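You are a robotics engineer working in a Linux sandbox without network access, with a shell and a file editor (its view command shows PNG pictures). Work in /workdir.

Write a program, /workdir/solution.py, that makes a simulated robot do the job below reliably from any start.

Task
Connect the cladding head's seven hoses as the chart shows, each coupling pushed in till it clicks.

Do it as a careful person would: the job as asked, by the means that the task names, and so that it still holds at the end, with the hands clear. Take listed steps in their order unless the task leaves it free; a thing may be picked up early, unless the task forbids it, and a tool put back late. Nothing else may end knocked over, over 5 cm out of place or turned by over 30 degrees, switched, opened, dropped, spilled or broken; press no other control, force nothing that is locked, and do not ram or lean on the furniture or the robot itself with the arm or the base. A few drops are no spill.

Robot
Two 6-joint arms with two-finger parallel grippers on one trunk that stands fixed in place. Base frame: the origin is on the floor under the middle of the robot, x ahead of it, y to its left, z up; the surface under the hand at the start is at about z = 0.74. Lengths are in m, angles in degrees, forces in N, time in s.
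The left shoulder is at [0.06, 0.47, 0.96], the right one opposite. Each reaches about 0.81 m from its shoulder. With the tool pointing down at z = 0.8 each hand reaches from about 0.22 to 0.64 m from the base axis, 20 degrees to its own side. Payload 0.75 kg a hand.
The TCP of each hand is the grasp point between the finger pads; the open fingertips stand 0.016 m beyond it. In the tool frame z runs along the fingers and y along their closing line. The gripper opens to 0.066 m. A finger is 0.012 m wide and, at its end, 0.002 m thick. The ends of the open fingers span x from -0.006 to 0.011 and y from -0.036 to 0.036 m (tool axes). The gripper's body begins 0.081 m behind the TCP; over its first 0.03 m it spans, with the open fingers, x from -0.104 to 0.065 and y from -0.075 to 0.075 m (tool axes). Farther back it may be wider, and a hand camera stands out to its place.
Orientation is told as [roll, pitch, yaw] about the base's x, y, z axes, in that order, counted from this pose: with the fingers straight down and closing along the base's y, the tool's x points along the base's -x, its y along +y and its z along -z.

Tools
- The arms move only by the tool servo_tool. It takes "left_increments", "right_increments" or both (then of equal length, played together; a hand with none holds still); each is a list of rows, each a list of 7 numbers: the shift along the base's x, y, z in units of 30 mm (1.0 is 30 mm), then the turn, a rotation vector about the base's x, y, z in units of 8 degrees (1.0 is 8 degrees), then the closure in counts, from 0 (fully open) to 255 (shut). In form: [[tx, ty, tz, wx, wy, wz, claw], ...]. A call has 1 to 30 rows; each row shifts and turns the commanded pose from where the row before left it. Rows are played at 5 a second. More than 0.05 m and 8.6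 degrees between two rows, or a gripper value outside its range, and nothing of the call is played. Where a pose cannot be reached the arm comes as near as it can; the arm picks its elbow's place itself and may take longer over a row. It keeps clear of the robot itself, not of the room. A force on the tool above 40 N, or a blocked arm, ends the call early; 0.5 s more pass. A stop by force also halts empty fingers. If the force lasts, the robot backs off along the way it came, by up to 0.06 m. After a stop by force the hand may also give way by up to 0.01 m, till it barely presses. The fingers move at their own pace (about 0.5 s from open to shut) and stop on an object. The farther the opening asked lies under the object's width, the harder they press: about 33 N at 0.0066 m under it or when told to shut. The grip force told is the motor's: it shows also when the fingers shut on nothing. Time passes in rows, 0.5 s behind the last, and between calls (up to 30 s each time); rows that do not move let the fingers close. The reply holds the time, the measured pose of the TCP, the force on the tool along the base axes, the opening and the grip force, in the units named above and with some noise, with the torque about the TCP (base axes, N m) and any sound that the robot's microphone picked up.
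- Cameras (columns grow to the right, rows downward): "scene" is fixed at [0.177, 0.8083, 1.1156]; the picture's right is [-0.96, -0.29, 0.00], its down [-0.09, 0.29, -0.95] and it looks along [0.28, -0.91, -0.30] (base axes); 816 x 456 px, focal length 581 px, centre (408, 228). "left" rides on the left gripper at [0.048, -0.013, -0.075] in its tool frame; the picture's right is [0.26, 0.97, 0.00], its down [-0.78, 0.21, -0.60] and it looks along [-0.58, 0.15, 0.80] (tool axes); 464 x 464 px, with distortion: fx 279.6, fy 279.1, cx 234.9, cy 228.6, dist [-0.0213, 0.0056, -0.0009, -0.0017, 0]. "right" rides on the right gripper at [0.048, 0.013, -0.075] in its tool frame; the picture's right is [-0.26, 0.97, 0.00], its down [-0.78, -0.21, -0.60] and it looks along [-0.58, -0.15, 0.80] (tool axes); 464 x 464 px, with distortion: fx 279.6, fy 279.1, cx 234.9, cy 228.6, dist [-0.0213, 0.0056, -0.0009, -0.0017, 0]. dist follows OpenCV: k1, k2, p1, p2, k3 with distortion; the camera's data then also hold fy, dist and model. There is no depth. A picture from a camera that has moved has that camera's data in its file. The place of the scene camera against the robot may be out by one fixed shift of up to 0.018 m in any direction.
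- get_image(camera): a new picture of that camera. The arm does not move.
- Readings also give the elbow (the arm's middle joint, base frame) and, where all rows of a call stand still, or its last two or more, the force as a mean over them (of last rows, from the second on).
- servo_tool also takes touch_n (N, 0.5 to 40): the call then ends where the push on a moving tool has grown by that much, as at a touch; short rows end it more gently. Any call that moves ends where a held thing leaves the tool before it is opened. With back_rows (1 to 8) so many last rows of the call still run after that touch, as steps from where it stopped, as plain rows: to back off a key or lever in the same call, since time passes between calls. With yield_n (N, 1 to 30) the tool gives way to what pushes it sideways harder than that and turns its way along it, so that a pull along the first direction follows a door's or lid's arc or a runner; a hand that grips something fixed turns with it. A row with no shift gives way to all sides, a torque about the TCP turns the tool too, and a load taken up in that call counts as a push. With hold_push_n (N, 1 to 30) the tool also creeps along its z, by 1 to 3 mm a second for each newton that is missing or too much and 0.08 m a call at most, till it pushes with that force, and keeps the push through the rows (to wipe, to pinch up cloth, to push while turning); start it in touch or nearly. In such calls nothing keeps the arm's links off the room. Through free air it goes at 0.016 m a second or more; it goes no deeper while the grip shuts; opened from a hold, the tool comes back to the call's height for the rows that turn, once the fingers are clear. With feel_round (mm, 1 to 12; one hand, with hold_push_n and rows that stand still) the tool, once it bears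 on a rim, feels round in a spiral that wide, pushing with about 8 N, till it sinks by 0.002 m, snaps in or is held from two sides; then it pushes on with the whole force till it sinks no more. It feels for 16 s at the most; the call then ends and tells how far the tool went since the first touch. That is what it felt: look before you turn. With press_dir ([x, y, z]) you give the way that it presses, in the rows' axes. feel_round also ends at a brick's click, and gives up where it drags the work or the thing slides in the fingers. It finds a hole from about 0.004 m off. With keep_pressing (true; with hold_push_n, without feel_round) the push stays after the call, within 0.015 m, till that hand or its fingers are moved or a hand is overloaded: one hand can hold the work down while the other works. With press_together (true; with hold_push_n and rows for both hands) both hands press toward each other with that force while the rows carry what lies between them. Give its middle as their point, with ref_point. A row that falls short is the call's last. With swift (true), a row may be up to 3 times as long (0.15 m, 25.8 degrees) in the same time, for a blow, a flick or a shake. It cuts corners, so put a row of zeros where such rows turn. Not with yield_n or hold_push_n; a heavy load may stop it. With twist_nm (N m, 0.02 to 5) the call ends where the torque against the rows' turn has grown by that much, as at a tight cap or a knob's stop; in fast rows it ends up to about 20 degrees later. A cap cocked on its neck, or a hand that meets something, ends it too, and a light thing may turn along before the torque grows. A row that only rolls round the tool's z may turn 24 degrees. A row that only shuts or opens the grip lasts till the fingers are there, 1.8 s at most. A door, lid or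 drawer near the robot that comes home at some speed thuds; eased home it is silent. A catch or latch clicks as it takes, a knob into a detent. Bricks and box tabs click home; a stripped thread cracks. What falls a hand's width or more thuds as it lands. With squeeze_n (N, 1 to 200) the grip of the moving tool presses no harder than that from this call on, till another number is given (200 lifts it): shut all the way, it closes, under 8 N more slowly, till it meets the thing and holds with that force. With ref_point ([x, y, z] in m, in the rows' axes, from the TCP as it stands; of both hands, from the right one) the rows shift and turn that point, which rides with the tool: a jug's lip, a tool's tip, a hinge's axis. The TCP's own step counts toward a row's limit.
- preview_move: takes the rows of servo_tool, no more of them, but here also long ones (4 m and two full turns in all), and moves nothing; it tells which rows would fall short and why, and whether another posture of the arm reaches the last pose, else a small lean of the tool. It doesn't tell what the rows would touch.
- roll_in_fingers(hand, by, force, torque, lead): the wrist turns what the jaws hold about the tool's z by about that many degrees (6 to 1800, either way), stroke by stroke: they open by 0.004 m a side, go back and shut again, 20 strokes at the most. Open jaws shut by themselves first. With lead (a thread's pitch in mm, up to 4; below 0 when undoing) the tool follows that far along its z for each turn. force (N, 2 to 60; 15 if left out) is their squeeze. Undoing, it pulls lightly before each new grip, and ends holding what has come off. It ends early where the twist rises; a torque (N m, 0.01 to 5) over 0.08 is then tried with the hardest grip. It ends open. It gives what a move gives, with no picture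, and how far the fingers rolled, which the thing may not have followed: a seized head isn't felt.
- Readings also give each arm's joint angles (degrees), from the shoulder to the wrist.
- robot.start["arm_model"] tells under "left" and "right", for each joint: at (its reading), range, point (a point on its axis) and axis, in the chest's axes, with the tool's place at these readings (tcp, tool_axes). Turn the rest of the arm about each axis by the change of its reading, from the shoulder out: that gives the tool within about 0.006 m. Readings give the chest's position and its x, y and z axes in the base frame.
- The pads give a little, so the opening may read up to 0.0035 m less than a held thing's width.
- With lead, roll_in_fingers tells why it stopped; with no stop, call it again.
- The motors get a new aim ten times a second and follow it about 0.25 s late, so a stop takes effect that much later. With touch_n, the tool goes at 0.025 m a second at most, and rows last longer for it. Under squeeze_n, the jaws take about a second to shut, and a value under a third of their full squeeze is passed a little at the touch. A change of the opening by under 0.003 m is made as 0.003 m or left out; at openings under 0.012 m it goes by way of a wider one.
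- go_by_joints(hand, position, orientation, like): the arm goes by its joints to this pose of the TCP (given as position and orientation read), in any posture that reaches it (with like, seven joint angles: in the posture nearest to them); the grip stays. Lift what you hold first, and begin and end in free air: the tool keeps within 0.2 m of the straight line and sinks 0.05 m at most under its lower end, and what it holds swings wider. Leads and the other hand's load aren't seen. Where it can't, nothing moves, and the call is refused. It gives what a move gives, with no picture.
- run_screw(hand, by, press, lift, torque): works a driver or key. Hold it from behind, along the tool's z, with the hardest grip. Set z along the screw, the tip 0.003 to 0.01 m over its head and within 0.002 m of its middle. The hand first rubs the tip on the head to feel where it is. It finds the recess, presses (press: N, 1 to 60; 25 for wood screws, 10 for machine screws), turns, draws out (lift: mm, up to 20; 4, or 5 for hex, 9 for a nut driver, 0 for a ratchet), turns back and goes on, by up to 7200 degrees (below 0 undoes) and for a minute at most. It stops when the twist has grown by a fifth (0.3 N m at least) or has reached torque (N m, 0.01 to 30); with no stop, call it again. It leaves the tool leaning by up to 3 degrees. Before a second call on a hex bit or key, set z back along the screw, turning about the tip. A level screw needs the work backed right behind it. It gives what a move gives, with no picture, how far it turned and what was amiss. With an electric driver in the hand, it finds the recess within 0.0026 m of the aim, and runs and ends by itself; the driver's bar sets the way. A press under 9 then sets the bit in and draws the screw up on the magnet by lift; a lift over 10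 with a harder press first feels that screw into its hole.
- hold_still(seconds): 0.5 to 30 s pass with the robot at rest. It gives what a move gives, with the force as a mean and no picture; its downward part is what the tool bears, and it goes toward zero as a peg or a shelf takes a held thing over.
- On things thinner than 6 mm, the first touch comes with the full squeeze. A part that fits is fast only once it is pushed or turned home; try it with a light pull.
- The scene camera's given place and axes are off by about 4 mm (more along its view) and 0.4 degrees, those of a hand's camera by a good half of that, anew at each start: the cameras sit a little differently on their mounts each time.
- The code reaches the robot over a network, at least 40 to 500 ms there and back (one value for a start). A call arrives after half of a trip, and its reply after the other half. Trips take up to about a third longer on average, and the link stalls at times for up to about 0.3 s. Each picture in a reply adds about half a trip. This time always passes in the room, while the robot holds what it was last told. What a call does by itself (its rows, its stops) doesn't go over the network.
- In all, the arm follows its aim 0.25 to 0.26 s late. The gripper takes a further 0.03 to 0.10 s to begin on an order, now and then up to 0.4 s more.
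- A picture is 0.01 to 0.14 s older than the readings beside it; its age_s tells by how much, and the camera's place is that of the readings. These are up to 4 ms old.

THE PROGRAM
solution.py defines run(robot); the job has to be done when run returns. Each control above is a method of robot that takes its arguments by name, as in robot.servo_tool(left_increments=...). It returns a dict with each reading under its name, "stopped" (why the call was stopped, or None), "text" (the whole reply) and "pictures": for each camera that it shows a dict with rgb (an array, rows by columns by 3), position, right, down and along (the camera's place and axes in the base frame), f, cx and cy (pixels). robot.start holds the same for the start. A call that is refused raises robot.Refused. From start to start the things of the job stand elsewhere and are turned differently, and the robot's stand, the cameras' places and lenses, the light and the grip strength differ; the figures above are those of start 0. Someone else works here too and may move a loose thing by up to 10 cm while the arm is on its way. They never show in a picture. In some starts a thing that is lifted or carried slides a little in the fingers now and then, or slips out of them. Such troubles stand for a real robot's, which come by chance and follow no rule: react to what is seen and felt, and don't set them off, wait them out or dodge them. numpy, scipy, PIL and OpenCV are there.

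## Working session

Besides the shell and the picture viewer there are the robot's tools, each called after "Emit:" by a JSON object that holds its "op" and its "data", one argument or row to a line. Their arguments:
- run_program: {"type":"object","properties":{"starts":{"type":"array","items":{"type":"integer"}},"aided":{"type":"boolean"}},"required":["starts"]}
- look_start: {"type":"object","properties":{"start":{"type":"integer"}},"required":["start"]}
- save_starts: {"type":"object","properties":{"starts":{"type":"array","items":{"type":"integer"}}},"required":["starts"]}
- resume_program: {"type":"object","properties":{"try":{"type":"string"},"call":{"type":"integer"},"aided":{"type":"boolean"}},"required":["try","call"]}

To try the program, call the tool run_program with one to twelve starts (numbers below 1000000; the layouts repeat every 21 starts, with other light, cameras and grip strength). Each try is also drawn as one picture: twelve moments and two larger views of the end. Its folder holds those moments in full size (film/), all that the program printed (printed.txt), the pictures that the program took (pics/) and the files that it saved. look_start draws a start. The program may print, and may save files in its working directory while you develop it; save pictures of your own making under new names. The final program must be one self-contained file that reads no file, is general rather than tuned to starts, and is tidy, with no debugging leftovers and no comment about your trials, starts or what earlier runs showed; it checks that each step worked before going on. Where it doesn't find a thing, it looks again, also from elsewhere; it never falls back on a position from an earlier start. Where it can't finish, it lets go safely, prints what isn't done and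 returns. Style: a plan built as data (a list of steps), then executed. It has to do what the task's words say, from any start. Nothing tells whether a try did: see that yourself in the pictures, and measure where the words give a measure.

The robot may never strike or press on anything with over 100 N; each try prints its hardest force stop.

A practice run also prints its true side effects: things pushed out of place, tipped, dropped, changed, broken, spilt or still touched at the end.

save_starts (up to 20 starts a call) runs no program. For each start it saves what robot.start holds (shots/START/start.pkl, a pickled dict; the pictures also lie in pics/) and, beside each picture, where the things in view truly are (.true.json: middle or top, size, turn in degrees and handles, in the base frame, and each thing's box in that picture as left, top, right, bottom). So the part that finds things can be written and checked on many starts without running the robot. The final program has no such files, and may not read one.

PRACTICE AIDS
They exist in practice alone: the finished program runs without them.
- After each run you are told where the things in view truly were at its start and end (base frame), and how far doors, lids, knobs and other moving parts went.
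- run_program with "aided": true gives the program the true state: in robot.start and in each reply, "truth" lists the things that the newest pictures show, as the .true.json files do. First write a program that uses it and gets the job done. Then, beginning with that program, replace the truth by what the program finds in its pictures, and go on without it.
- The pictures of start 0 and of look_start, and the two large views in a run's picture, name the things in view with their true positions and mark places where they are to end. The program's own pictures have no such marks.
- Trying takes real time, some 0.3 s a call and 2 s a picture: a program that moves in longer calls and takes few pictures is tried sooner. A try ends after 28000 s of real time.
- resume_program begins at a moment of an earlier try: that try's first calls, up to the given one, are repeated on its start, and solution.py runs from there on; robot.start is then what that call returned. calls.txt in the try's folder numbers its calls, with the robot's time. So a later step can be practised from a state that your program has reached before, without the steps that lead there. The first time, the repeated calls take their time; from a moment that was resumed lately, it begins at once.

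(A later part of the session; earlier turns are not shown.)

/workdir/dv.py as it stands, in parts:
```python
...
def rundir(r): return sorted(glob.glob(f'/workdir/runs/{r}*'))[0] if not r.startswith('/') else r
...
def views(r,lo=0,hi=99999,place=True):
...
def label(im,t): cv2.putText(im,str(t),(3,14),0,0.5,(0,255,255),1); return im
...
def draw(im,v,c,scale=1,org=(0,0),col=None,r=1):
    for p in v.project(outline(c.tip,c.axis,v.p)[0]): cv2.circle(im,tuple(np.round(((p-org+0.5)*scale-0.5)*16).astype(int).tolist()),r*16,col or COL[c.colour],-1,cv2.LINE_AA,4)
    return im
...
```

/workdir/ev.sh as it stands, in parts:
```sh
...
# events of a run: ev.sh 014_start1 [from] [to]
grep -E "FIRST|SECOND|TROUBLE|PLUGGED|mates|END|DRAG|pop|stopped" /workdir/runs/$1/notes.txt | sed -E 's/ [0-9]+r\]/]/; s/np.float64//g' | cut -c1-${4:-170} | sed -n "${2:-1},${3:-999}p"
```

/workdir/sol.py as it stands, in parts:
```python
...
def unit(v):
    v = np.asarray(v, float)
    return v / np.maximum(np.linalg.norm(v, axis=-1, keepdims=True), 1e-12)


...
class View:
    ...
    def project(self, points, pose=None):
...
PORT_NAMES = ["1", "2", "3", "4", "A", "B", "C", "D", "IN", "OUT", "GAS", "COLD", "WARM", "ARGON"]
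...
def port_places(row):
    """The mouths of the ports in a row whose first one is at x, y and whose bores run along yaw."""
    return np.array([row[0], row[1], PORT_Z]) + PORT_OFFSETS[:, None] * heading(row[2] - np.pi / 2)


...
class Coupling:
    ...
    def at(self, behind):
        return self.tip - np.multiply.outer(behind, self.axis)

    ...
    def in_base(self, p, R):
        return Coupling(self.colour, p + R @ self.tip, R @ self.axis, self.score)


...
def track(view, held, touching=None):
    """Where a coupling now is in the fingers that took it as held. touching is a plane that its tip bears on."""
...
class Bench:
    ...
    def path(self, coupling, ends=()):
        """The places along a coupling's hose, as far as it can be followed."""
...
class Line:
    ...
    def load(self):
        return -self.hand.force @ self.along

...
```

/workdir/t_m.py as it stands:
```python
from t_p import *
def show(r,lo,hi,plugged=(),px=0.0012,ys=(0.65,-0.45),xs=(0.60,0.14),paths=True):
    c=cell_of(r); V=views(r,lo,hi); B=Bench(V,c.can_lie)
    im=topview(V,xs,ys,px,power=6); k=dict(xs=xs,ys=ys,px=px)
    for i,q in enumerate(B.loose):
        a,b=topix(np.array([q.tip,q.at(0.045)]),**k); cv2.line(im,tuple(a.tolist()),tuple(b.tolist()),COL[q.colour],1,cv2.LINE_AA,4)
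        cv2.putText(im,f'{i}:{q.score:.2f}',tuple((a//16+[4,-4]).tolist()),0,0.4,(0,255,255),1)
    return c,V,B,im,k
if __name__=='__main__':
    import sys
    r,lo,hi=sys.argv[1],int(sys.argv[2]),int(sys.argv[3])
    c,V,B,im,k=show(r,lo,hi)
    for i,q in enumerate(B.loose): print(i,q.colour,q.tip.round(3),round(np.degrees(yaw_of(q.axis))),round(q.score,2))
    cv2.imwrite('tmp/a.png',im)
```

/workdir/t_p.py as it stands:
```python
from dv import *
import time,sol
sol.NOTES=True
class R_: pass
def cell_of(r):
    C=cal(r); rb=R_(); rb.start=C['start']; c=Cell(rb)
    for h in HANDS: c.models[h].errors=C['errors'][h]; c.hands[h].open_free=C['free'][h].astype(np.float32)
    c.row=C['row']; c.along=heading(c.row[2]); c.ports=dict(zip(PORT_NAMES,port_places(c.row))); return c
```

Emit:
{"op": "run_program", "data": {
  "starts": [0,1,2,3,4,5,6,7,8,9,10,20],
  "aided": true
}}

```text
start 0: the program ran to its end; ended at 1108 s after 899 calls; force stops 0; side effects: none; picture: runs/022_start0/film.png
truly, at the start (base frame, m): white hose middle [0.355, 0.31, 0.744]; white hose coupling middle [0.48, 0.326, 0.747], turned -95.0 degrees; white hose coupling middle [0.475, 0.272, 0.747], turned -95.0 degrees; white hose middle [0.382, 0.116, 0.748]; white hose coupling middle [0.43, 0.228, 0.747], turned -33.0 degrees; white hose coupling middle [0.443, 0.222, 0.747], turned -21.0 degrees; white hose middle [0.331, 0.006, 0.744]; white hose coupling middle [0.45, -0.034, 0.747], turned -121.0 degrees; white hose coupling middle [0.423, -0.081, 0.747], turned -121.0 degrees; white hose middle [0.352, -0.303, 0.744]; white hose coupling middle [0.462, -0.249, 0.747], turned -70.0 degrees; white hose coupling middle [0.48, -0.299, 0.747], turned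 -70.0 degrees; blue hose middle [0.29, -0.142, 0.744]; blue hose coupling middle [0.415, -0.136, 0.747], turned -100.0 degrees; blue hose coupling middle [0.406, -0.189, 0.747], turned -100.0 degrees; red hose middle [0.274, -0.379, 0.744]
truly, at the end (base frame, m): white hose middle [0.417, 0.074, 0.761]; white hose coupling middle [0.533, 0.156, 0.778], turned -89.0 degrees; white hose coupling middle [0.533, -0.012, 0.778], turned -91.0 degrees; white hose middle [0.428, 0.148, 0.76]; white hose coupling middle [0.533, 0.27, 0.778], turned -89.0 degrees; white hose coupling middle [0.533, 0.026, 0.778], turned -91.0 degrees; white hose middle [0.436, 0.091, 0.76]; white hose coupling middle [0.533, 0.232, 0.778], turned -88.0 degrees; white hose coupling middle [0.532, -0.049, 0.778], turned -92.0 degrees; white hose middle [0.415, 0.139, 0.775]; white hose coupling middle [0.533, 0.194, 0.778], turned -89.0 degrees; white hose coupling middle [0.533, 0.064, 0.778], turned -89.0 degrees; blue hose middle [0.416, -0.172, 0.762]; blue hose coupling middle [0.532, -0.088, 0.778], turned -89.0 degrees; blue hose coupling middle [0.533, -0.256, 0.778], turned -91.0 degrees; red hose middle [0.416, -0.209, 0.763]
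All seven hoses are connected.

start 1: the program ran to its end; ended at 1098 s after 1042 calls; force stops 0; side effects: none; picture: runs/022_start1/film.png
truly, at the start (base frame, m): white hose middle [0.296, 0.316, 0.745]; white hose coupling middle [0.386, 0.388, 0.749], turned 138.0 degrees; white hose coupling middle [0.414, 0.352, 0.747], turned 102.0 degrees; white hose middle [0.375, 0.238, 0.744]; white hose coupling middle [0.501, 0.239, 0.747], turned -101.0 degrees; white hose coupling middle [0.489, 0.186, 0.747], turned -102.0 degrees; white hose middle [0.297, 0.02, 0.744]; white hose coupling middle [0.42, 0.049, 0.747], turned -89.0 degrees; white hose coupling middle [0.421, -0.005, 0.747], turned -89.0 degrees; white hose middle [0.317, -0.174, 0.744]; white hose coupling middle [0.437, -0.21, 0.747], turned -119.0 degrees; white hose coupling middle [0.411, -0.257, 0.747], turned -119.0 degrees; blue hose middle [0.365, -0.069, 0.744]; blue hose coupling middle [0.489, -0.046, 0.747], turned -92.0 degrees; blue hose coupling middle [0.487, -0.1, 0.747], turned -92.0 degrees; red hose middle [0.39, -0.306, 0.744]
truly, at the end (base frame, m): white hose middle [0.448, 0.143, 0.767]; white hose coupling middle [0.533, 0.282, 0.778], turned 92.0 degrees; white hose coupling middle [0.533, 0.001, 0.778], turned 88.0 degrees; white hose middle [0.416, 0.12, 0.764]; white hose coupling middle [0.533, 0.206, 0.778], turned -89.0 degrees; white hose coupling middle [0.533, 0.039, 0.778], turned -92.0 degrees; white hose middle [0.427, 0.195, 0.763]; white hose coupling middle [0.533, 0.32, 0.778], turned -88.0 degrees; white hose coupling middle [0.531, 0.077, 0.778], turned -91.0 degrees; white hose middle [0.424, 0.181, 0.766];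 white hose coupling middle [0.533, 0.114, 0.778], turned -91.0 degrees; white hose coupling middle [0.533, 0.244, 0.778], turned -89.0 degrees; blue hose middle [0.416, -0.121, 0.762]; blue hose coupling middle [0.533, -0.038, 0.778], turned -89.0 degrees; blue hose coupling middle [0.533, -0.206, 0.778], turned -91.0 degrees; red hose middle [0.417, -0.165, 0.763]
start the other end of the green hose from ARGON to GAS: the coupling slipped out of the fingers
start one end of the white hose from 4 to C: the coupling has shifted too far in the fingers
start one end of the white hose from 3 to A: the coupling can't be made out in the fingers
All seven hoses are connected.

start 2: the program ran to its end; ended at 957 s after 865 calls; force stops 0; side effects: none; picture: runs/022_start2/film.png
truly, at the start (base frame, m): white hose middle [0.321, 0.402, 0.744]; white hose coupling middle [0.416, 0.484, 0.747], turned -62.0 degrees; white hose coupling middle [0.442, 0.437, 0.747], turned -62.0 degrees; white hose middle [0.285, 0.325, 0.746]; white hose coupling middle [0.399, 0.353, 0.749], turned 114.0 degrees; white hose coupling middle [0.408, 0.323, 0.747], turned 82.0 degrees; white hose middle [0.386, 0.06, 0.744]; white hose coupling middle [0.502, 0.109, 0.747], turned -78.0 degrees; white hose coupling middle [0.513, 0.056, 0.747], turned -81.0 degrees; white hose middle [0.384, -0.172, 0.744]; white hose coupling middle [0.474, -0.085, 0.747], turned -58.0 degrees; white hose coupling middle [0.503, -0.131, 0.747], turned -58.0 degrees; blue hose middle [0.309, -0.026, 0.744]; blue hose coupling middle [0.427, 0.006, 0.747], turned -88.0 degrees; blue hose coupling middle [0.434, -0.024, 0.747], turned -78.0 degrees; red hose middle [0.429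, -0.313, 0.744]
truly, at the end (base frame, m): white hose middle [0.437, 0.24, 0.76]; white hose coupling middle [0.533, 0.381, 0.778], turned -88.0 degrees; white hose coupling middle [0.533, 0.1, 0.778], turned -91.0 degrees; white hose middle [0.428, 0.298, 0.763]; white hose coupling middle [0.533, 0.176, 0.778], turned 88.0 degrees; white hose coupling middle [0.533, 0.42, 0.778], turned 91.0 degrees; white hose middle [0.417, 0.222, 0.761]; white hose coupling middle [0.533, 0.306, 0.778], turned -89.0 degrees; white hose coupling middle [0.533, 0.138, 0.778], turned -91.0 degrees; white hose middle [0.414, 0.278, 0.763]; white hose coupling middle [0.533, 0.344, 0.778], turned -90.0 degrees; white hose coupling middle [0.533, 0.214, 0.778], turned -90.0 degrees; blue hose middle [0.416, -0.023, 0.762]; blue hose coupling middle [0.532, 0.062, 0.778], turned -89.0 degrees; blue hose coupling middle [0.532, -0.106, 0.778], turned -91.0 degrees; red hose middle [0.416, -0.061, 0.764]
All seven hoses are connected.

start 3: the program ran to its end; ended at 1036 s after 908 calls; force stops 0; side effects: none; picture: runs/022_start3/film.png
truly, at the start (base frame, m): white hose middle [0.372, 0.37, 0.744]; white hose coupling middle [0.467, 0.445, 0.747], turned -57.0 degrees; white hose coupling middle [0.497, 0.399, 0.747], turned -57.0 degrees; white hose middle [0.325, 0.282, 0.745]; white hose coupling middle [0.424, 0.359, 0.747], turned -62.0 degrees; white hose coupling middle [0.429, 0.339, 0.747], turned -46.0 degrees; white hose middle [0.307, 0.074, 0.744]; white hose coupling middle [0.424, 0.112, 0.747], turned -82.0 degrees; white hose coupling middle [0.426, 0.097, 0.747], turned -68.0 degrees; white hose middle [0.361, -0.063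, 0.744]; white hose coupling middle [0.488, -0.084, 0.747], turned -117.0 degrees; white hose coupling middle [0.463, -0.132, 0.747], turned -118.0 degrees; blue hose middle [0.282, -0.033, 0.749]; blue hose coupling middle [0.4, -0.008, 0.747], turned 111.0 degrees; blue hose coupling middle [0.4, -0.035, 0.747], turned 79.0 degrees; red hose middle [0.278, -0.239, 0.744]
truly, at the end (base frame, m): white hose middle [0.429, 0.304, 0.761]; white hose coupling middle [0.533, 0.42, 0.778], turned -89.0 degrees; white hose coupling middle [0.533, 0.176, 0.778], turned -91.0 degrees; white hose middle [0.436, 0.241, 0.762]; white hose coupling middle [0.532, 0.101, 0.778], turned 88.0 degrees; white hose coupling middle [0.533, 0.382, 0.778], turned 92.0 degrees; white hose middle [0.417, 0.222, 0.763]; white hose coupling middle [0.533, 0.306, 0.778], turned -90.0 degrees; white hose coupling middle [0.533, 0.138, 0.778], turned -91.0 degrees; white hose middle [0.414, 0.269, 0.764]; white hose coupling middle [0.533, 0.344, 0.778], turned -90.0 degrees; white hose coupling middle [0.533, 0.214, 0.778], turned -89.0 degrees; blue hose middle [0.417, -0.022, 0.764]; blue hose coupling middle [0.533, -0.105, 0.778], turned 88.0 degrees; blue hose coupling middle [0.533, 0.062, 0.778], turned 91.0 degrees; red hose middle [0.416, -0.059, 0.763]
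start one end of the blue hose from COLD to IN: the coupling slipped out of the fingers
All seven hoses are connected.

start 4: the program ran to its end; ended at 1254 s after 1264 calls; force stops 0; side effects: none; picture: runs/022_start4/film.png
truly, at the start (base frame, m): white hose middle [0.289, 0.357, 0.744]; white hose coupling middle [0.415, 0.352, 0.747], turned -105.0 degrees; white hose coupling middle [0.401, 0.299, 0.747], turned -105.0 degrees; white hose middle [0.384, 0.165, 0.744]; white hose coupling middle [0.491, 0.232, 0.747], turned -70.0 degrees; white hose coupling middle [0.509, 0.181, 0.747], turned -70.0 degrees; white hose middle [0.339, -0.072, 0.748]; white hose coupling middle [0.464, -0.051, 0.747], turned 106.0 degrees; white hose coupling middle [0.453, -0.074, 0.749], turned 75.0 degrees; white hose middle [0.294, -0.164, 0.744]; white hose coupling middle [0.418, -0.18, 0.747], turned -110.0 degrees; white hose coupling middle [0.4, -0.231, 0.747], turned -110.0 degrees; blue hose middle [0.384, -0.161, 0.745]; blue hose coupling middle [0.506, -0.133, 0.747], turned -93.0 degrees; blue hose coupling middle [0.503, -0.187, 0.747], turned -93.0 degrees; red hose middle [0.371, -0.42, 0.744]
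truly, at the end (base frame, m): white hose middle [0.428, 0.198, 0.761]; white hose coupling middle [0.533, 0.076, 0.778], turned -91.0 degrees; white hose middle [0.437, 0.141, 0.76]; white hose coupling middle [0.533, 0.282, 0.778], turned -88.0 degrees; white hose coupling middle [0.533, 0.001, 0.778], turned -92.0 degrees; white hose middle [0.411, 0.229, 0.764]; white hose coupling middle [0.533, 0.244, 0.778], turned 91.0 degrees; white hose middle [0.416, 0.122, 0.762]; white hose coupling middle [0.533, 0.206, 0.778], turned -90.0 degrees; white hose coupling middle [0.532, 0.038, 0.778], turned -91.0 degrees; blue hose middle [0.417, -0.126, 0.763]; blue hose coupling middle [0.533, -0.038, 0.778], turned -89.0 degrees; blue hose coupling middle [0.533, -0.206, 0.778], turned -91.0 degrees; red hose middle [0.416, -0.159, 0.763]; red hose coupling middle [0.533, -0.076, 0.778], turned -89.0 degrees; red hose coupling middle [0.533, -0.244, 0.777], turned -91.0 degrees
start one end of the white hose from 4 to C: the coupling has shifted too far in the fingers
start the other end of the white hose from 3 to A: the hose's free end can't be made out
start the other end of the white hose from 3 to A: the hose's free end can't be taken up
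start the other end of the white hose from 3 to A: the hose's free end can't be taken up
start the other end of the white hose from 3 to A: the hose's free end can't be taken up
start the other end of the white hose from 3 to A: the hose's free end can't be taken up
start the other end of the white hose from 3 to A: the hose's free end can't be taken up
start the other end of the white hose from 3 to A: the hose's free end can't be made out
start the other end of the white hose from 3 to A: the hose's free end can't be taken up
start the other end of the white hose from 3 to A: the hose's free end can't be taken up
start the other end of the white hose from 3 to A: the hose's free end can't be taken up
start the other end of the white hose from 3 to A: the hose's free end can't be taken up
start the other end of the white hose from 3 to A: the hose's free end can't be taken up
start the other end of the white hose from 3 to A: the hose's free end can't be made out
start the other end of the white hose from 3 to A: the hose's free end can't be taken up
start the other end of the white hose from 3 to A: the hose's free end can't be taken up
start the other end of the white hose from 3 to A: the hose's free end can't be taken up
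start the other end of the white hose from 3 to A: the hose's free end can't be taken up
start the other end of the white hose from 3 to A: the hose's free end can't be taken up
Not done: start the other end of the white hose from 3 to A
Not done: click in the other end of the white hose from 3 to A

start 5: the program ran to its end; ended at 1193 s after 1201 calls; force stops 0; side effects: none; picture: runs/022_start5/film.png
truly, at the start (base frame, m): white hose middle [0.388, 0.263, 0.744]; white hose coupling middle [0.512, 0.288, 0.747], turned -91.0 degrees; white hose coupling middle [0.511, 0.234, 0.747], turned -91.0 degrees; white hose middle [0.387, 0.147, 0.744]; white hose coupling middle [0.513, 0.154, 0.747], turned -99.0 degrees; white hose coupling middle [0.504, 0.101, 0.747], turned -99.0 degrees; white hose middle [0.369, -0.139, 0.749]; white hose coupling middle [0.472, -0.064, 0.747], turned -65.0 degrees; white hose coupling middle [0.491, -0.113, 0.747], turned -65.0 degrees; white hose middle [0.278, -0.345, 0.745]; white hose coupling middle [0.389, -0.285, 0.747], turned -72.0 degrees; white hose coupling middle [0.397, -0.319, 0.747], turned -65.0 degrees; blue hose middle [0.387, -0.152, 0.744]; blue hose coupling middle [0.507, -0.191, 0.747], turned -120.0 degrees; blue hose coupling middle [0.48, -0.238, 0.747], turned -120.0 degrees; red hose middle [0.319, -0.411, 0.746]
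truly, at the end (base frame, m): white hose middle [0.427, 0.096, 0.763]; white hose coupling middle [0.533, 0.22, 0.778], turned -89.0 degrees; white hose middle [0.382, 0.148, 0.744]; white hose coupling middle [0.51, 0.155, 0.747], turned -99.0 degrees; white hose middle [0.437, 0.041, 0.76]; white hose coupling middle [0.533, 0.182, 0.778], turned -89.0 degrees; white hose middle [0.416, 0.024, 0.765]; white hose coupling middle [0.533, 0.106, 0.778], turned -91.0 degrees; blue hose middle [0.416, -0.221, 0.762]; blue hose coupling middle [0.533, -0.306, 0.778], turned -91.0 degrees; red hose middle [0.416, -0.259, 0.763]; red hose coupling middle [0.533, -0.344, 0.778], turned -91.0 degrees; green hose middle [0.417, -0.297, 0.76]; green hose coupling middle [0.533, -0.382, 0.778], turned -91.0 degrees
start one end of the white hose from 4 to C: the coupling has shifted too far in the fingers
start the other end of the white hose from 4 to C: the coupling has shifted too far in the fingers
click in the other end of the white hose from 4 to C: the coupling did not click
start one end of the white hose from 3 to A: a hose of the same colour has to be finished first
start one end of the white hose from 3 to A: a hose of the same colour has to be finished first
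start one end of the white hose from 3 to A: a hose of the same colour has to be finished first
start one end of the white hose from 3 to A: a hose of the same colour has to be finished first
start one end of the white hose from 3 to A: a hose of the same colour has to be finished first
start one end of the white hose from 3 to A: a hose of the same colour has to be finished first
start one end of the white hose from 3 to A: no loose white coupling can be taken up
start one end of the white hose from 3 to A: no loose white coupling can be taken up
start one end of the white hose from 3 to A: no loose white coupling can be taken up
start one end of the white hose from 3 to A: no loose white coupling can be taken up
start one end of the white hose from 3 to A: no loose white coupling can be taken up
start one end of the white hose from 3 to A: no loose white coupling can be taken up
start one end of the white hose from 3 to A: no loose white coupling can be taken up
start one end of the white hose from 3 to A: no loose white coupling can be taken up
start one end of the white hose from 3 to A: no loose white coupling can be taken up
start one end of the white hose from 3 to A: no loose white coupling can be taken up
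start one end of the white hose from 3 to A: no loose white coupling can be taken up
start one end of the white hose from 3 to A: no loose white coupling can be taken up
Not done: start one end of the white hose from 3 to A
Not done: click in one end of the white hose from 3 to A
Not done: start the other end of the white hose from 3 to A
Not done: click in the other end of the white hose from 3 to A

start 6: the program ran to its end; ended at 1378 s after 1005 calls; force stops 0; side effects: none; picture: runs/022_start6/film.png
truly, at the start (base frame, m): white hose middle [0.272, 0.175, 0.746]; white hose coupling middle [0.385, 0.228, 0.747], turned -78.0 degrees; white hose coupling middle [0.4, 0.173, 0.747], turned -80.0 degrees; white hose middle [0.339, 0.214, 0.744]; white hose coupling middle [0.463, 0.235, 0.747], turned -93.0 degrees; white hose coupling middle [0.46, 0.183, 0.747], turned -93.0 degrees; white hose middle [0.34, -0.073, 0.744]; white hose coupling middle [0.461, -0.038, 0.747], turned -86.0 degrees; white hose coupling middle [0.464, -0.092, 0.747], turned -86.0 degrees; white hose middle [0.3, -0.272, 0.744]; white hose coupling middle [0.418, -0.23, 0.747], turned -83.0 degrees; white hose coupling middle [0.425, -0.283, 0.747], turned -83.0 degrees; blue hose middle [0.389, -0.169, 0.744]; blue hose coupling middle [0.515, -0.167, 0.747], turned -102.0 degrees; blue hose coupling middle [0.504, -0.22, 0.747], turned -101.0 degrees; red hose middle [0.316, -0.348, 0.744]
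truly, at the end (base frame, m): white hose middle [0.417, 0.072, 0.765]; white hose coupling middle [0.533, -0.012, 0.778], turned 88.0 degrees; white hose middle [0.427, 0.149, 0.76]; white hose coupling middle [0.531, 0.027, 0.778], turned -92.0 degrees; white hose middle [0.436, 0.091, 0.76]; white hose coupling middle [0.533, -0.05, 0.778], turned -92.0 degrees; white hose middle [0.414, 0.127, 0.762]; white hose coupling middle [0.533, 0.064, 0.778], turned -90.0 degrees; blue hose middle [0.419, -0.191, 0.764]; blue hose coupling middle [0.533, -0.088, 0.778], turned -89.0 degrees; blue hose coupling middle [0.533, -0.256, 0.778], turned -89.0 degrees; red hose middle [0.416, -0.211, 0.763]; red hose coupling middle [0.533, -0.126, 0.777], turned -91.0 degrees; red hose coupling middle [0.533, -0.294, 0.778], turned -90.0 degrees; green hose middle [0.435, -0.241, 0.765]; green hose coupling middle [0.533, -0.164, 0.778], turned 91.0 degrees
start one end of the white hose from 4 to C: the coupling has shifted too far in the fingers
start one end of the blue hose from COLD to IN: the coupling has shifted too far in the fingers
All seven hoses are connected.

start 7: the program ran to its end; ended at 733 s after 734 calls; force stops 0; side effects: none; picture: runs/022_start7/film.png
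truly, at the start (base frame, m): white hose middle [0.422, 0.346, 0.744]; white hose coupling middle [0.511, 0.256, 0.747], turned -123.0 degrees; white hose middle [0.264, 0.073, 0.744]; white hose coupling middle [0.39, 0.061, 0.747], turned -108.0 degrees; white hose coupling middle [0.373, 0.009, 0.747], turned -108.0 degrees; white hose middle [0.362, -0.121, 0.745]; white hose coupling middle [0.476, -0.086, 0.747], turned -89.0 degrees; white hose coupling middle [0.491, -0.13, 0.747], turned -83.0 degrees; white hose middle [0.359, -0.358, 0.744]; white hose coupling middle [0.465, -0.297, 0.747], turned -66.0 degrees; white hose coupling middle [0.486, -0.347, 0.747], turned -66.0 degrees; blue hose middle [0.302, -0.203, 0.744]; blue hose coupling middle [0.419, -0.156, 0.747], turned -81.0 degrees; blue hose coupling middle [0.428, -0.21, 0.747], turned -81.0 degrees; red hose middle [0.319, -0.468, 0.744]; red hose coupling middle [0.408, -0.38, 0.747], turned -58.0 degrees
truly, at the end (base frame, m): white hose middle [0.422, 0.346, 0.744]; white hose coupling middle [0.54, 0.301, 0.747], turned -123.0 degrees; white hose coupling middle [0.511, 0.256, 0.747], turned -123.0 degrees; white hose middle [0.264, 0.072, 0.744]; white hose coupling middle [0.39, 0.061, 0.747], turned -108.0 degrees; white hose coupling middle [0.371, 0.007, 0.747], turned -108.0 degrees; white hose middle [0.412, -0.115, 0.765]; white hose coupling middle [0.513, -0.065, 0.765], turned 128.0 degrees; white hose coupling middle [0.533, -0.1, 0.777], turned 90.0 degrees; white hose middle [0.378, -0.357, 0.744]; white hose coupling middle [0.482, -0.291, 0.747], turned -62.0 degrees; white hose coupling middle [0.504, -0.34, 0.747], turned -62.0 degrees; blue hose middle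 [0.416, -0.222, 0.76]; blue hose coupling middle [0.532, -0.138, 0.777], turned -90.0 degrees; blue hose coupling middle [0.533, -0.306, 0.778], turned -91.0 degrees; red hose middle [0.416, -0.259, 0.763]
ose's free end can't be taken up
start the other end of the white hose from 2 to D: the hose's free end can't be taken up
start the other end of the white hose from 2 to D: the hose's free end can't be made out
start the other end of the white hose from 2 to D: the hose's free end can't be taken up
start one end of the white hose from 1 to B: a hose of the same colour has to be finished first
start one end of the white hose from 1 to B: a hose of the same colour has to be finished first
start one end of the white hose from 1 to B: a hose of the same colour has to be finished first
start one end of the white hose from 1 to B: a hose of the same colour has to be finished first
start one end of the white hose from 1 to B: a hose of the same colour has to be finished first
start one end of the white hose from 1 to B: a hose of the same colour has to be finished first
start one end of the white hose from 4 to C: a hose of the same colour has to be finished first
start one end of the white hose from 4 to C: a hose of the same colour has to be finished first
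start one end of the white hose from 4 to C: a hose of the same colour has to be finished first
start one end of the white hose from 4 to C: a hose of the same colour has to be finished first
start one end of the white hose from 4 to C: a hose of the same colour has to be finished first
start one end of the white hose from 4 to C: a hose of the same colour has to be finished first
start one end of the white hose from 3 to A: a hose of the same colour has to be finished first
start one end of the white hose from 3 to A: a hose of the same colour has to be finished first
Not done: start the other end of the white hose from 2 to D
Not done: click in the other end of the white hose from 2 to D
Not done: start one end of the white hose from 1 to B
Not done: click in one end of the white hose from 1 to B
Not done: start the other end of the white hose from 1 to B
Not done: click in the other end of the white hose from 1 to B
Not done: start one end of the white hose from 4 to C
Not done: click in one end of the white hose from 4 to C
Not done: start the other end of the white hose from 4 to C
Not done: click in the other end of the white hose from 4 to C
Not done: start one end of the white hose from 3 to A
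Not done: click in one end of the white hose from 3 to A
Not done: start the other end of the white hose from 3 to A
Not done: click in the other end of the white hose from 3 to A
Not done: take the hands clear

start 8: the program ran to its end; ended at 1129 s after 1045 calls; force stops 0; side effects: none; picture: runs/022_start8/film.png
truly, at the start (base frame, m): white hose middle [0.284, 0.338, 0.744]; white hose coupling middle [0.406, 0.366, 0.747], turned -90.0 degrees; white hose coupling middle [0.407, 0.312, 0.747], turned -90.0 degrees; white hose middle [0.361, 0.187, 0.744]; white hose coupling middle [0.479, 0.231, 0.747], turned -82.0 degrees; white hose coupling middle [0.487, 0.177, 0.747], turned -82.0 degrees; white hose middle [0.398, 0.075, 0.744]; white hose coupling middle [0.52, 0.043, 0.747], turned -117.0 degrees; white hose coupling middle [0.495, -0.005, 0.747], turned -117.0 degrees; white hose middle [0.315, -0.216, 0.745]; white hose coupling middle [0.444, -0.201, 0.747], turned -96.0 degrees; white hose coupling middle [0.428, -0.267, 0.747], turned -99.0 degrees; blue hose middle [0.352, -0.026, 0.744]; blue hose coupling middle [0.473, -0.059, 0.747], turned -118.0 degrees; blue hose coupling middle [0.449, -0.107, 0.747], turned -118.0 degrees; red hose middle [0.395, -0.233, 0.747]
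truly, at the end (base frame, m): white hose middle [0.448, 0.197, 0.767]; white hose coupling middle [0.533, 0.077, 0.778], turned -92.0 degrees; white hose coupling middle [0.533, 0.32, 0.778], turned -89.0 degrees; white hose middle [0.437, 0.141, 0.759]; white hose coupling middle [0.533, 0.282, 0.778], turned -88.0 degrees; white hose coupling middle [0.533, 0.0, 0.778], turned -92.0 degrees; white hose middle [0.396, 0.068, 0.744]; white hose coupling middle [0.52, 0.043, 0.747], turned -114.0 degrees; white hose coupling middle [0.497, -0.006, 0.747], turned -114.0 degrees; white hose middle [0.433, 0.127, 0.764]; white hose coupling middle [0.532, 0.039, 0.778], turned -92.0 degrees; white hose coupling middle [0.533, 0.206, 0.778], turned -90.0 degrees; blue hose middle [0.417, -0.121, 0.761]; blue hose coupling middle [0.533, -0.038, 0.778], turned -89.0 degrees; blue hose coupling middle [0.533, -0.206, 0.778], turned -91.0 degrees; red hose middle [0.416, -0.159, 0.762]
start one end of the white hose from 3 to A: no loose white coupling can be taken up
start one end of the white hose from 3 to A: no loose white coupling can be taken up
start one end of the white hose from 3 to A: no loose white coupling can be taken up
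start one end of the white hose from 3 to A: no loose white coupling can be taken up
start one end of the white hose from 3 to A: no loose white coupling can be taken up
start one end of the white hose from 3 to A: no loose white coupling can be taken up
start one end of the white hose from 3 to A: no loose white coupling can be taken up
start one end of the white hose from 3 to A: no loose white coupling can be taken up
start one end of the white hose from 3 to A: no loose white coupling can be taken up
start one end of the white hose from 3 to A: no loose white coupling can be taken up
start one end of the white hose from 3 to A: no loose white coupling can be taken up
start one end of the white hose from 3 to A: no loose white coupling can be taken up
start one end of the white hose from 3 to A: no loose white coupling can be taken up
start one end of the white hose from 3 to A: no loose white coupling can be taken up
start one end of the white hose from 3 to A: no loose white coupling can be taken up
start one end of the white hose from 3 to A: no loose white coupling can be taken up
start one end of the white hose from 3 to A: no loose white coupling can be taken up
start one end of the white hose from 3 to A: no loose white coupling can be taken up
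Not done: start one end of the white hose from 3 to A
Not done: click in one end of the white hose from 3 to A
Not done: start the other end of the white hose from 3 to A
Not done: click in the other end of the white hose from 3 to A

start 9: the program ran to its end; ended at 1546 s after 1025 calls; force stops 0; side effects: none; picture: runs/022_start9/film.png
truly, at the start (base frame, m): white hose middle [0.304, 0.385, 0.744]; white hose coupling middle [0.427, 0.408, 0.747], turned -92.0 degrees; white hose coupling middle [0.426, 0.354, 0.747], turned -92.0 degrees; white hose middle [0.309, 0.271, 0.744]; white hose coupling middle [0.424, 0.321, 0.747], turned -79.0 degrees; white hose coupling middle [0.435, 0.268, 0.747], turned -79.0 degrees; white hose middle [0.325, 0.009, 0.744]; white hose coupling middle [0.441, 0.057, 0.747], turned -80.0 degrees; white hose coupling middle [0.45, 0.004, 0.747], turned -80.0 degrees; white hose middle [0.325, -0.107, 0.744]; white hose coupling middle [0.449, -0.126, 0.747], turned -111.0 degrees; white hose coupling middle [0.43, -0.176, 0.747], turned -111.0 degrees; blue hose middle [0.398, 0.008, 0.75]; blue hose coupling middle [0.52, -0.016, 0.747], turned -115.0 degrees; blue hose coupling middle [0.497, -0.065, 0.747], turned -115.0 degrees; red hose middle [0.349, -0.227, 0.744]
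truly, at the end (base frame, m): white hose middle [0.427, 0.247, 0.76]; white hose coupling middle [0.533, 0.37, 0.778], turned -89.0 degrees; white hose coupling middle [0.532, 0.126, 0.778], turned -92.0 degrees; white hose middle [0.436, 0.189, 0.76]; white hose coupling middle [0.532, 0.331, 0.778], turned -88.0 degrees; white hose coupling middle [0.533, 0.05, 0.778], turned -92.0 degrees; white hose middle [0.417, 0.172, 0.761]; white hose coupling middle [0.533, 0.256, 0.778], turned -90.0 degrees; white hose coupling middle [0.533, 0.088, 0.778], turned -91.0 degrees; white hose middle [0.413, 0.229, 0.762]; white hose coupling middle [0.533, 0.294, 0.778], turned -90.0 degrees; white hose coupling middle [0.532, 0.164, 0.778], turned -91.0 degrees; blue hose middle [0.417, -0.07, 0.763]; blue hose coupling middle [0.533, 0.012, 0.778], turned -89.0 degrees; blue hose coupling middle [0.533, -0.156, 0.778], turned -91.0 degrees; red hose middle [0.416, -0.108, 0.765]
start the other end of the white hose from 2 to D: stopped in row 1 (left hand): the held thing left the tool; the commanded pose is now the measured one
start one end of the white hose from 3 to A: the coupling can't be made out in the fingers
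start the other end of the blue hose from COLD to IN: the coupling slipped out of the fingers
start the other end of the blue hose from COLD to IN: the coupling slipped out of the fingers
All seven hoses are connected.

start 10: the program ran to its end; ended at 1618 s after 1065 calls; force stops 1, the hardest at 40 N; side effects: none; picture: runs/022_start10/film.png
truly, at the start (base frame, m): white hose middle [0.356, 0.267, 0.744]; white hose coupling middle [0.48, 0.243, 0.747], turned -113.0 degrees; white hose coupling middle [0.458, 0.193, 0.747], turned -113.0 degrees; white hose middle [0.271, 0.171, 0.744]; white hose coupling middle [0.394, 0.145, 0.747], turned -115.0 degrees; white hose coupling middle [0.372, 0.095, 0.747], turned -115.0 degrees; white hose middle [0.349, -0.113, 0.744]; white hose coupling middle [0.464, -0.064, 0.747], turned -80.0 degrees; white hose coupling middle [0.474, -0.117, 0.747], turned -80.0 degrees; white hose middle [0.325, -0.382, 0.744]; white hose coupling middle [0.417, -0.295, 0.747], turned -61.0 degrees; white hose coupling middle [0.445, -0.341, 0.747], turned -57.0 degrees; blue hose middle [0.371, -0.273, 0.744]; blue hose coupling middle [0.469, -0.195, 0.747], turned -64.0 degrees; blue hose coupling middle [0.493, -0.243, 0.747], turned -64.0 degrees; red hose middle [0.3, -0.469, 0.745]
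truly, at the end (base frame, m): white hose middle [0.428, 0.092, 0.761]; white hose coupling middle [0.533, 0.22, 0.778], turned -89.0 degrees; white hose coupling middle [0.533, -0.024, 0.777], turned -92.0 degrees; white hose middle [0.416, 0.024, 0.762]; white hose coupling middle [0.533, 0.106, 0.778], turned -88.0 degrees; white hose coupling middle [0.533, -0.062, 0.778], turned -91.0 degrees; white hose middle [0.436, 0.04, 0.76]; white hose coupling middle [0.533, 0.181, 0.778], turned -88.0 degrees; white hose coupling middle [0.532, -0.1, 0.778], turned -92.0 degrees; white hose middle [0.413, 0.079, 0.767]; white hose coupling middle [0.533, 0.015, 0.778], turned 88.0 degrees; white hose coupling middle [0.533, 0.144, 0.778], turned 90.0 degrees; blue hose middle [0.416, -0.222, 0.762]; blue hose coupling middle [0.532, -0.138, 0.778], turned -89.0 degrees; blue hose coupling middle [0.533, -0.306, 0.778], turned -91.0 degrees; red hose middle [0.416, -0.26, 0.767]
start the other end of the white hose from 4 to C: a place is out of reach
start one end of the white hose from 3 to A: the coupling has shifted too far in the fingers
start one end of the white hose from 3 to A: the coupling has shifted too far in the fingers
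start one end of the red hose from WARM to OUT: the fingers met something on their way down
All seven hoses are connected.

start 20: the program ran to its end; ended at 1059 s after 985 calls; force stops 0; side effects: none; picture: runs/022_start20/film.png
truly, at the start (base frame, m): white hose middle [0.287, 0.423, 0.744]; white hose coupling middle [0.413, 0.418, 0.747], turned -105.0 degrees; white hose coupling middle [0.399, 0.366, 0.747], turned -105.0 degrees; white hose middle [0.35, 0.258, 0.744]; white hose coupling middle [0.469, 0.297, 0.747], turned -84.0 degrees; white hose coupling middle [0.475, 0.243, 0.747], turned -84.0 degrees; white hose middle [0.338, 0.046, 0.744]; white hose coupling middle [0.463, 0.066, 0.747], turned -93.0 degrees; white hose coupling middle [0.459, 0.012, 0.747], turned -93.0 degrees; white hose middle [0.359, -0.169, 0.744]; white hose coupling middle [0.484, -0.154, 0.747], turned -96.0 degrees; white hose coupling middle [0.478, -0.208, 0.747], turned -96.0 degrees; blue hose middle [0.308, -0.042, 0.744]; blue hose coupling middle [0.434, -0.039, 0.747], turned -101.0 degrees; blue hose coupling middle [0.424, -0.092, 0.747], turned -101.0 degrees; red hose middle [0.3, -0.294, 0.744]
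truly, at the end (base frame, m): white hose middle [0.428, 0.247, 0.76]; white hose coupling middle [0.533, 0.127, 0.778], turned -91.0 degrees; white hose middle [0.437, 0.19, 0.761]; white hose coupling middle [0.533, 0.332, 0.778], turned -88.0 degrees; white hose coupling middle [0.533, 0.051, 0.778], turned -92.0 degrees; white hose middle [0.423, 0.228, 0.769]; white hose coupling middle [0.533, 0.164, 0.778], turned -91.0 degrees; white hose coupling middle [0.533, 0.294, 0.778], turned -89.0 degrees; white hose middle [0.43, 0.172, 0.765]; white hose coupling middle [0.533, 0.089, 0.778], turned -92.0 degrees; white hose coupling middle [0.533, 0.256, 0.778], turned -89.0 degrees; blue hose middle [0.416, -0.071, 0.766]; blue hose coupling middle [0.533, 0.012, 0.778], turned -88.0 degrees; blue hose coupling middle [0.533, -0.156, 0.778], turned -90.0 degrees; red hose middle [0.416, -0.109, 0.764]; red hose coupling middle [0.532, -0.026, 0.778], turned -89.0 degrees
All seven hoses are connected.
```

```bash
cd /workdir
for s in 4 5 7 8; do echo == $s; grep -nE "FIRST|SECOND|TROUBLE|PLUGGED|mates|SURVEY|EMPTY" runs/022_start$s/notes.txt | sed -E 's/^[0-9]+://; s/ [0-9]+r\]/]/' | awk '/free end can|no loose/{n++} n<3' | tail -n 11 | cut -c1-150; done
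```

```text
== 4
[624 664s] PLUGGED 3
[636 676s] SURVEY [627, 629, 631, 632, 634, 636]
[636 676s] mates [] 0
[636 676s] TROUBLE the hose's free end can't be made out
[660 694s] SURVEY [637, 639, 641, 643, 645, 647, 650, 652, 654, 656, 658, 660]
[660 694s] mates [([0.516, 0.326], 31.0, 40.0), ([0.507, 0.318], 45.0, 40.0)] 2
[660 694s] SECOND white A left giver left cost inf at [0.516  0.3258 0.7471] 55
[660 694s] TROUBLE the hose's free end can't be taken up
[684 714s] SURVEY [661, 663, 665, 667, 669, 671, 674, 676, 678, 680, 682, 684]
[684 714s] mates [([0.506, 0.318], 33.5, 40.0)] 1
[684 714s] SECOND white A left giver left cost inf at [0.5063 0.3183 0.7472] 151
== 5
[843 866s] SECOND red OUT right giver right cost 0.3 at [ 0.257  -0.1661  0.7466] 110
[887 913s] PLUGGED OUT
[924 949s] SURVEY [915, 917, 919, 920, 922, 924]
[924 949s] mates [([0.517, 0.079], 10.1, 4.7), ([0.527, 0.149], 38.1, 6.5)] 3
[924 949s] SECOND white 4 left giver left cost 1.5 at [0.5167 0.0794 0.7467] 25
[967 990s] PLUGGED 4
[979 1001s] SURVEY [970, 972, 974, 975, 977, 979]
[979 1001s] TROUBLE no loose white coupling can be taken up
[989 1010s] SURVEY [980, 982, 984, 985, 987, 989]
[989 1010s] TROUBLE no loose white coupling can be taken up
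[999 1019s] SURVEY [990, 992, 994, 995, 997, 999]
== 7
[234 258s] PLUGGED D
[246 269s] SURVEY [237, 239, 241, 242, 244, 246]
[246 269s] mates [([0.546, -0.054], 20.8, 14.8), ([0.412, 0.053], 54.6, 40.0)] 7
[246 269s] SECOND white 2 left giver left cost inf at [ 0.5463 -0.0538  0.7471] 45
[246 269s] TROUBLE the hose's free end can't be taken up
[270 288s] SURVEY [247, 249, 251, 253, 255, 257, 260, 262, 264, 266, 268, 270]
[270 288s] mates [([0.545, -0.052], 25.1, 25.3), ([0.5, -0.283], 54.9, 40.0)] 7
[270 288s] SECOND white 2 left giver left cost inf at [ 0.5454 -0.0516  0.7473] 39
[270 288s] TROUBLE the hose's free end can't be taken up
[294 309s] SURVEY [271, 273, 275, 277, 279, 281, 284, 286, 288, 290, 292, 294]
[294 309s] mates [([0.545, -0.051], 16.2, 16.2), ([0.545, -0.056], 19.2, 19.1)] 9
== 8
[370 428s] FIRST white C right side -1 curl -1 giver right cost 10.9 at [ 0.4705 -0.1965  0.7466] of 4
[416 487s] PLUGGED C
[428 499s] SURVEY [419, 421, 423, 424, 426, 428]
[428 499s] mates [([0.278, -0.143], 7.2, 5.9), ([0.518, -0.007], 31.8, 9.5)] 3
[428 499s] SECOND white 4 left giver left cost 1.3 at [ 0.2776 -0.1435  0.7464] -96
[470 546s] PLUGGED 4
[482 558s] SURVEY [473, 475, 477, 478, 480, 482]
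[482 558s] TROUBLE no loose white coupling can be taken up
[492 568s] SURVEY [483, 485, 487, 488, 490, 492]
[492 568s] TROUBLE no loose white coupling can be taken up
[502 578s] SURVEY [493, 495, 497, 498, 500, 502]
```

```bash
cd /workdir && cat > tmp/t4.py <<'EOF'
import sys; sys.path.insert(0,'/workdir')
from t_m import *
ims=[]
for r,lo,hi,y in (('022_start4',637,660,0.22),('022_start5',970,979,0.1),('022_start7',247,270,-0.05),('022_start8',473,482,0.1)):
    c,V,B,im,k=show(r,lo,hi,px=0.0011,ys=(y+0.33,y-0.33),xs=(0.62,0.17)); ims.append(label(im,r))
cv2.imwrite('tmp/a.png',np.vstack([np.hstack([i[:408,:599] for i in ims[:2]]),np.hstack([i[:408,:599] for i in ims[2:]])]))
EOF
python3 tmp/t4.py
```

```text
(no output)
```

View /workdir/tmp/a.png

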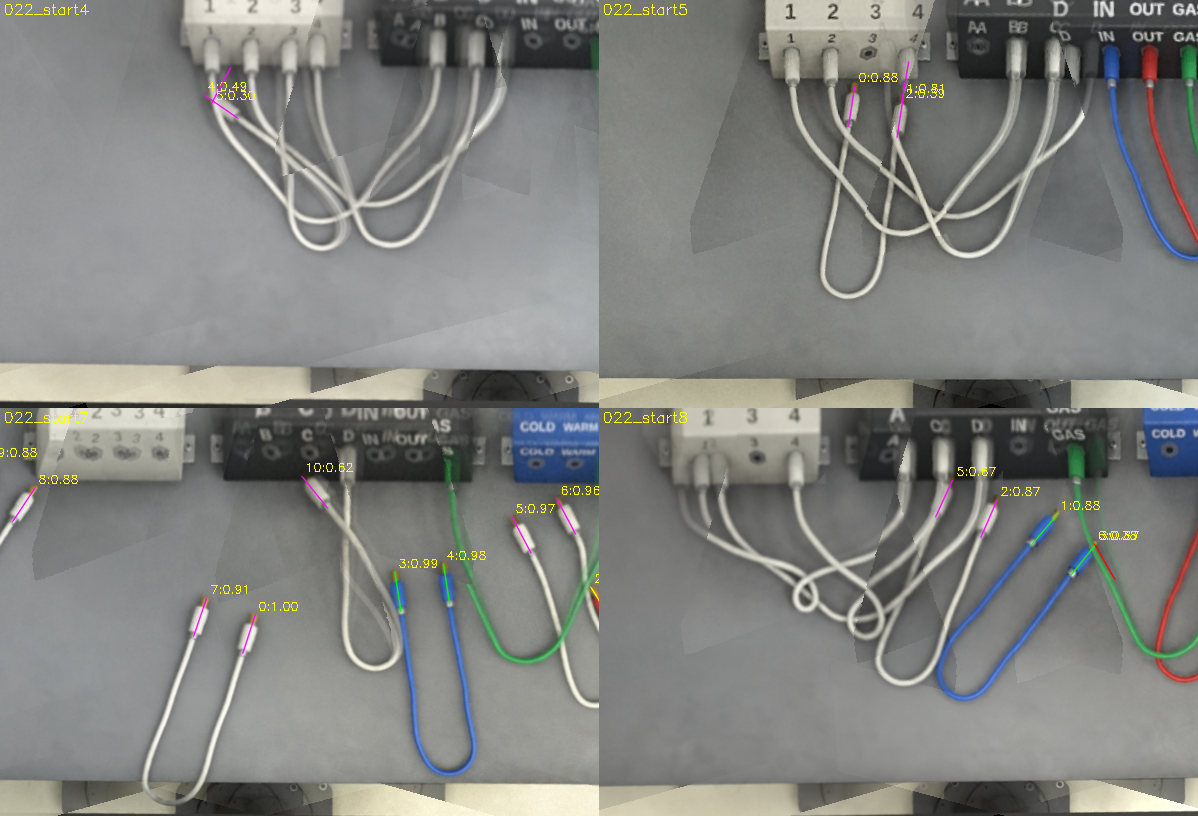

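```bash
cd /workdir && cat > t_land.py <<'EOF'
import sys,re,glob,pickle,numpy as np
from sol import *
rows=[]
for d in sorted(sum([glob.glob(f'/workdir/runs/{a}*') for a in sys.argv[1:]],[])):
    try: P=dict(zip(PORT_NAMES,port_places(pickle.load(open(d+'/cal.pkl','rb'))['row'])))
    except Exception: continue
    f=None
    for l in open(d+'/notes.txt'):
        m=re.search(r'FIRST (\w+) (\w+) (\w+) side (\S+) curl (\S+)',l)
        if m: f=m
        m=re.search(r'SECOND .* at \[([^\]]*)\] (\S+)',l)
        if m and f:
            t=[float(x) for x in m[1].split()]; s=int(f[4])
            rows.append((s==int(f[5]),round(t[0],3),round(s*(t[1]-P[f[2]][1]),3),s*int(m[2]),d[-7:].strip('_star'),f[2],f[3][0],s)); f=None
A=[r for r in rows if r[0]]; print(len(A),len(rows)); print(np.percentile([r[1:4] for r in A],[0,10,50,90,100],axis=0))
for r in sorted(rows):
    if not r[0] or r[1]>0.35 or r[2]<0.1: print(*r)
EOF
python3 t_land.py 022 014_start15 014_start20; for s in 1 4 5 6 10; do grep -B4 "shifted too far" runs/022_start$s/notes.txt | grep -E "held|line" | sed -E "s/ [0-9]+s [0-9]+r\]/]/; s/^/$s /" | cut -c1-120; done
```

```text
91 91
[[ 2.47e-01 -1.33e-01 -1.50e+02]
 [ 2.59e-01  1.13e-01  8.80e+01]
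 [ 2.91e-01  2.00e-01  1.03e+02]
 [ 3.40e-01  2.20e-01  1.12e+02]
 [ 5.46e-01  2.73e-01  1.61e+02]]
True 0.253 0.07 118 2 GAS l -1
True 0.281 -0.06 -150 3 GAS l -1
True 0.29 0.031 161 6 ARGON r 1
True 0.316 -0.104 -132 2 B l 1
True 0.347 -0.133 -113 6 3 l -1
True 0.353 0.118 114 1 A l 1
True 0.362 0.134 112 1 2 l -1
True 0.37 0.113 105 8 B l 1
True 0.415 -0.114 -90 3 3 l -1
True 0.516 -0.086 -55 4 3 l -1
True 0.546 0.048 45 7 D r 1
1 [508]    held 0.0125 [-28.9   0.4  19.9] [-0.966  0.003  0.258] 0.71
1 [515]    line C 0.028 moved [-8.1 -0.  -8.1] -16.6 score 0.25 hole [0.2 0.4 0.3]
4 [436]    held 0.0125 [-29.3  -1.   19.8] [-0.967 -0.018  0.253] 0.81
4 [443]    line C 0.028 moved [-7.  -0.  -9.5] -18.5 score 0.36 hole [ 0.4 -0.6  0.6]
5 [409]    held 0.0126 [-25.    1.2  15.1] [-0.987  0.01   0.162] 0.82
5 [416]    line C 0.028 moved [ 0.3 -0.1 -5.1] -8.2 score 0.32 hole [ 0.4 -0.3  0.5]
5 [419]    line C 0.013 moved [-4.9  0.  -6.7] -12.6 score 0.33 hole [ 0.6 -0.3  0.5]
5 [526]    line 4 0.028 moved [-6.4 -0.   2. ] 1.8 score 0.49 hole [0.4 0.3 0.5]
5 [529]    line 4 0.013 moved [-3.5 -0.  -1.4] -3.5 score 0.34 hole [0.5 0.  0.6]
5 [532]    line 4 0.013 moved [ 0.7 -0.   1.7] 2.7 score 0.24 hole [0.4 0.2 0.4]
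6 [452]    line 4 0.028 moved [ 0.8 -0.  -1.2] -2.4 score 0.44 hole [0.3 0.3 0.5]
6 [748]    line COLD 0.028 moved [ 1.8  0.  -2.2] -4.2 score 0.42 hole [0.  0.1 0. ]
10 [532]    held 0.0125 [-18.    0.4  18.6] [-0.965 -0.005  0.261] 0.92
10 [539]    line A 0.028 moved [ -0.7  -0.  -10.8] -18.8 score 0.33 hole [-0.3  0.3 -0.4]
10 [647]    line A 0.028 moved [-3.1 -0.  -0.8] -2.2 score 0.28 hole [0.3 0.7 0.2]
10 [650]    line A 0.013 moved [-1.2 -0.   0.8] 0.8 score 0.17 hole [0.4 0.6 0.3]
```

```bash
cd /workdir && cat > t_trk.py <<'EOF'
import sys,re
from t_m import *
def held_at(r,n):
    h=None
    for l in open(rundir(r)+'/notes.txt'):
        if int(l.split()[0][1:])>n: break
        m=re.search(r'take \w+ (\w+)',l)
        if m: col=m[1]
        m=re.search(r'held \S+ \[([^\]]*)\] \[([^\]]*)\] (\S+)',l)
        if m: h=Coupling(col,np.array(m[1].split(),float)/1000,unit(np.array(m[2].split(),float)),float(m[3]))
    return h
def pic(v,*cs,size=300,half=60):
    uv=v.project(cs[0].at(0.02)); o=np.round(uv-half).astype(int)
    im=cv2.resize(bgr(v)[o[1]:o[1]+2*half,o[0]:o[0]+2*half],(size,size),interpolation=cv2.INTER_CUBIC)
    for c,col in zip(cs,((0,255,0),(255,0,255))): draw(im,v,c,size/(2*half),o,col)
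    return im
if __name__=='__main__':
    ims=[]
    for s,n in ((1,515),(4,443),(5,419),(5,532),(6,452),(6,748),(10,539),(10,650)):
        r=f'022_start{s}'; v=views(r,n,n)[0]; h=held_at(r,n); t=track(v,h)
        ims.append(label(pic(v,h.in_base(*v.tool),t.in_base(*v.tool)),f'{s}:{n} {t.score:.2f}'))
    cv2.imwrite('tmp/a.png',np.vstack([np.hstack(ims[:4]),np.hstack(ims[4:])]))
EOF
python3 t_trk.py
```

```text
(no output)
```

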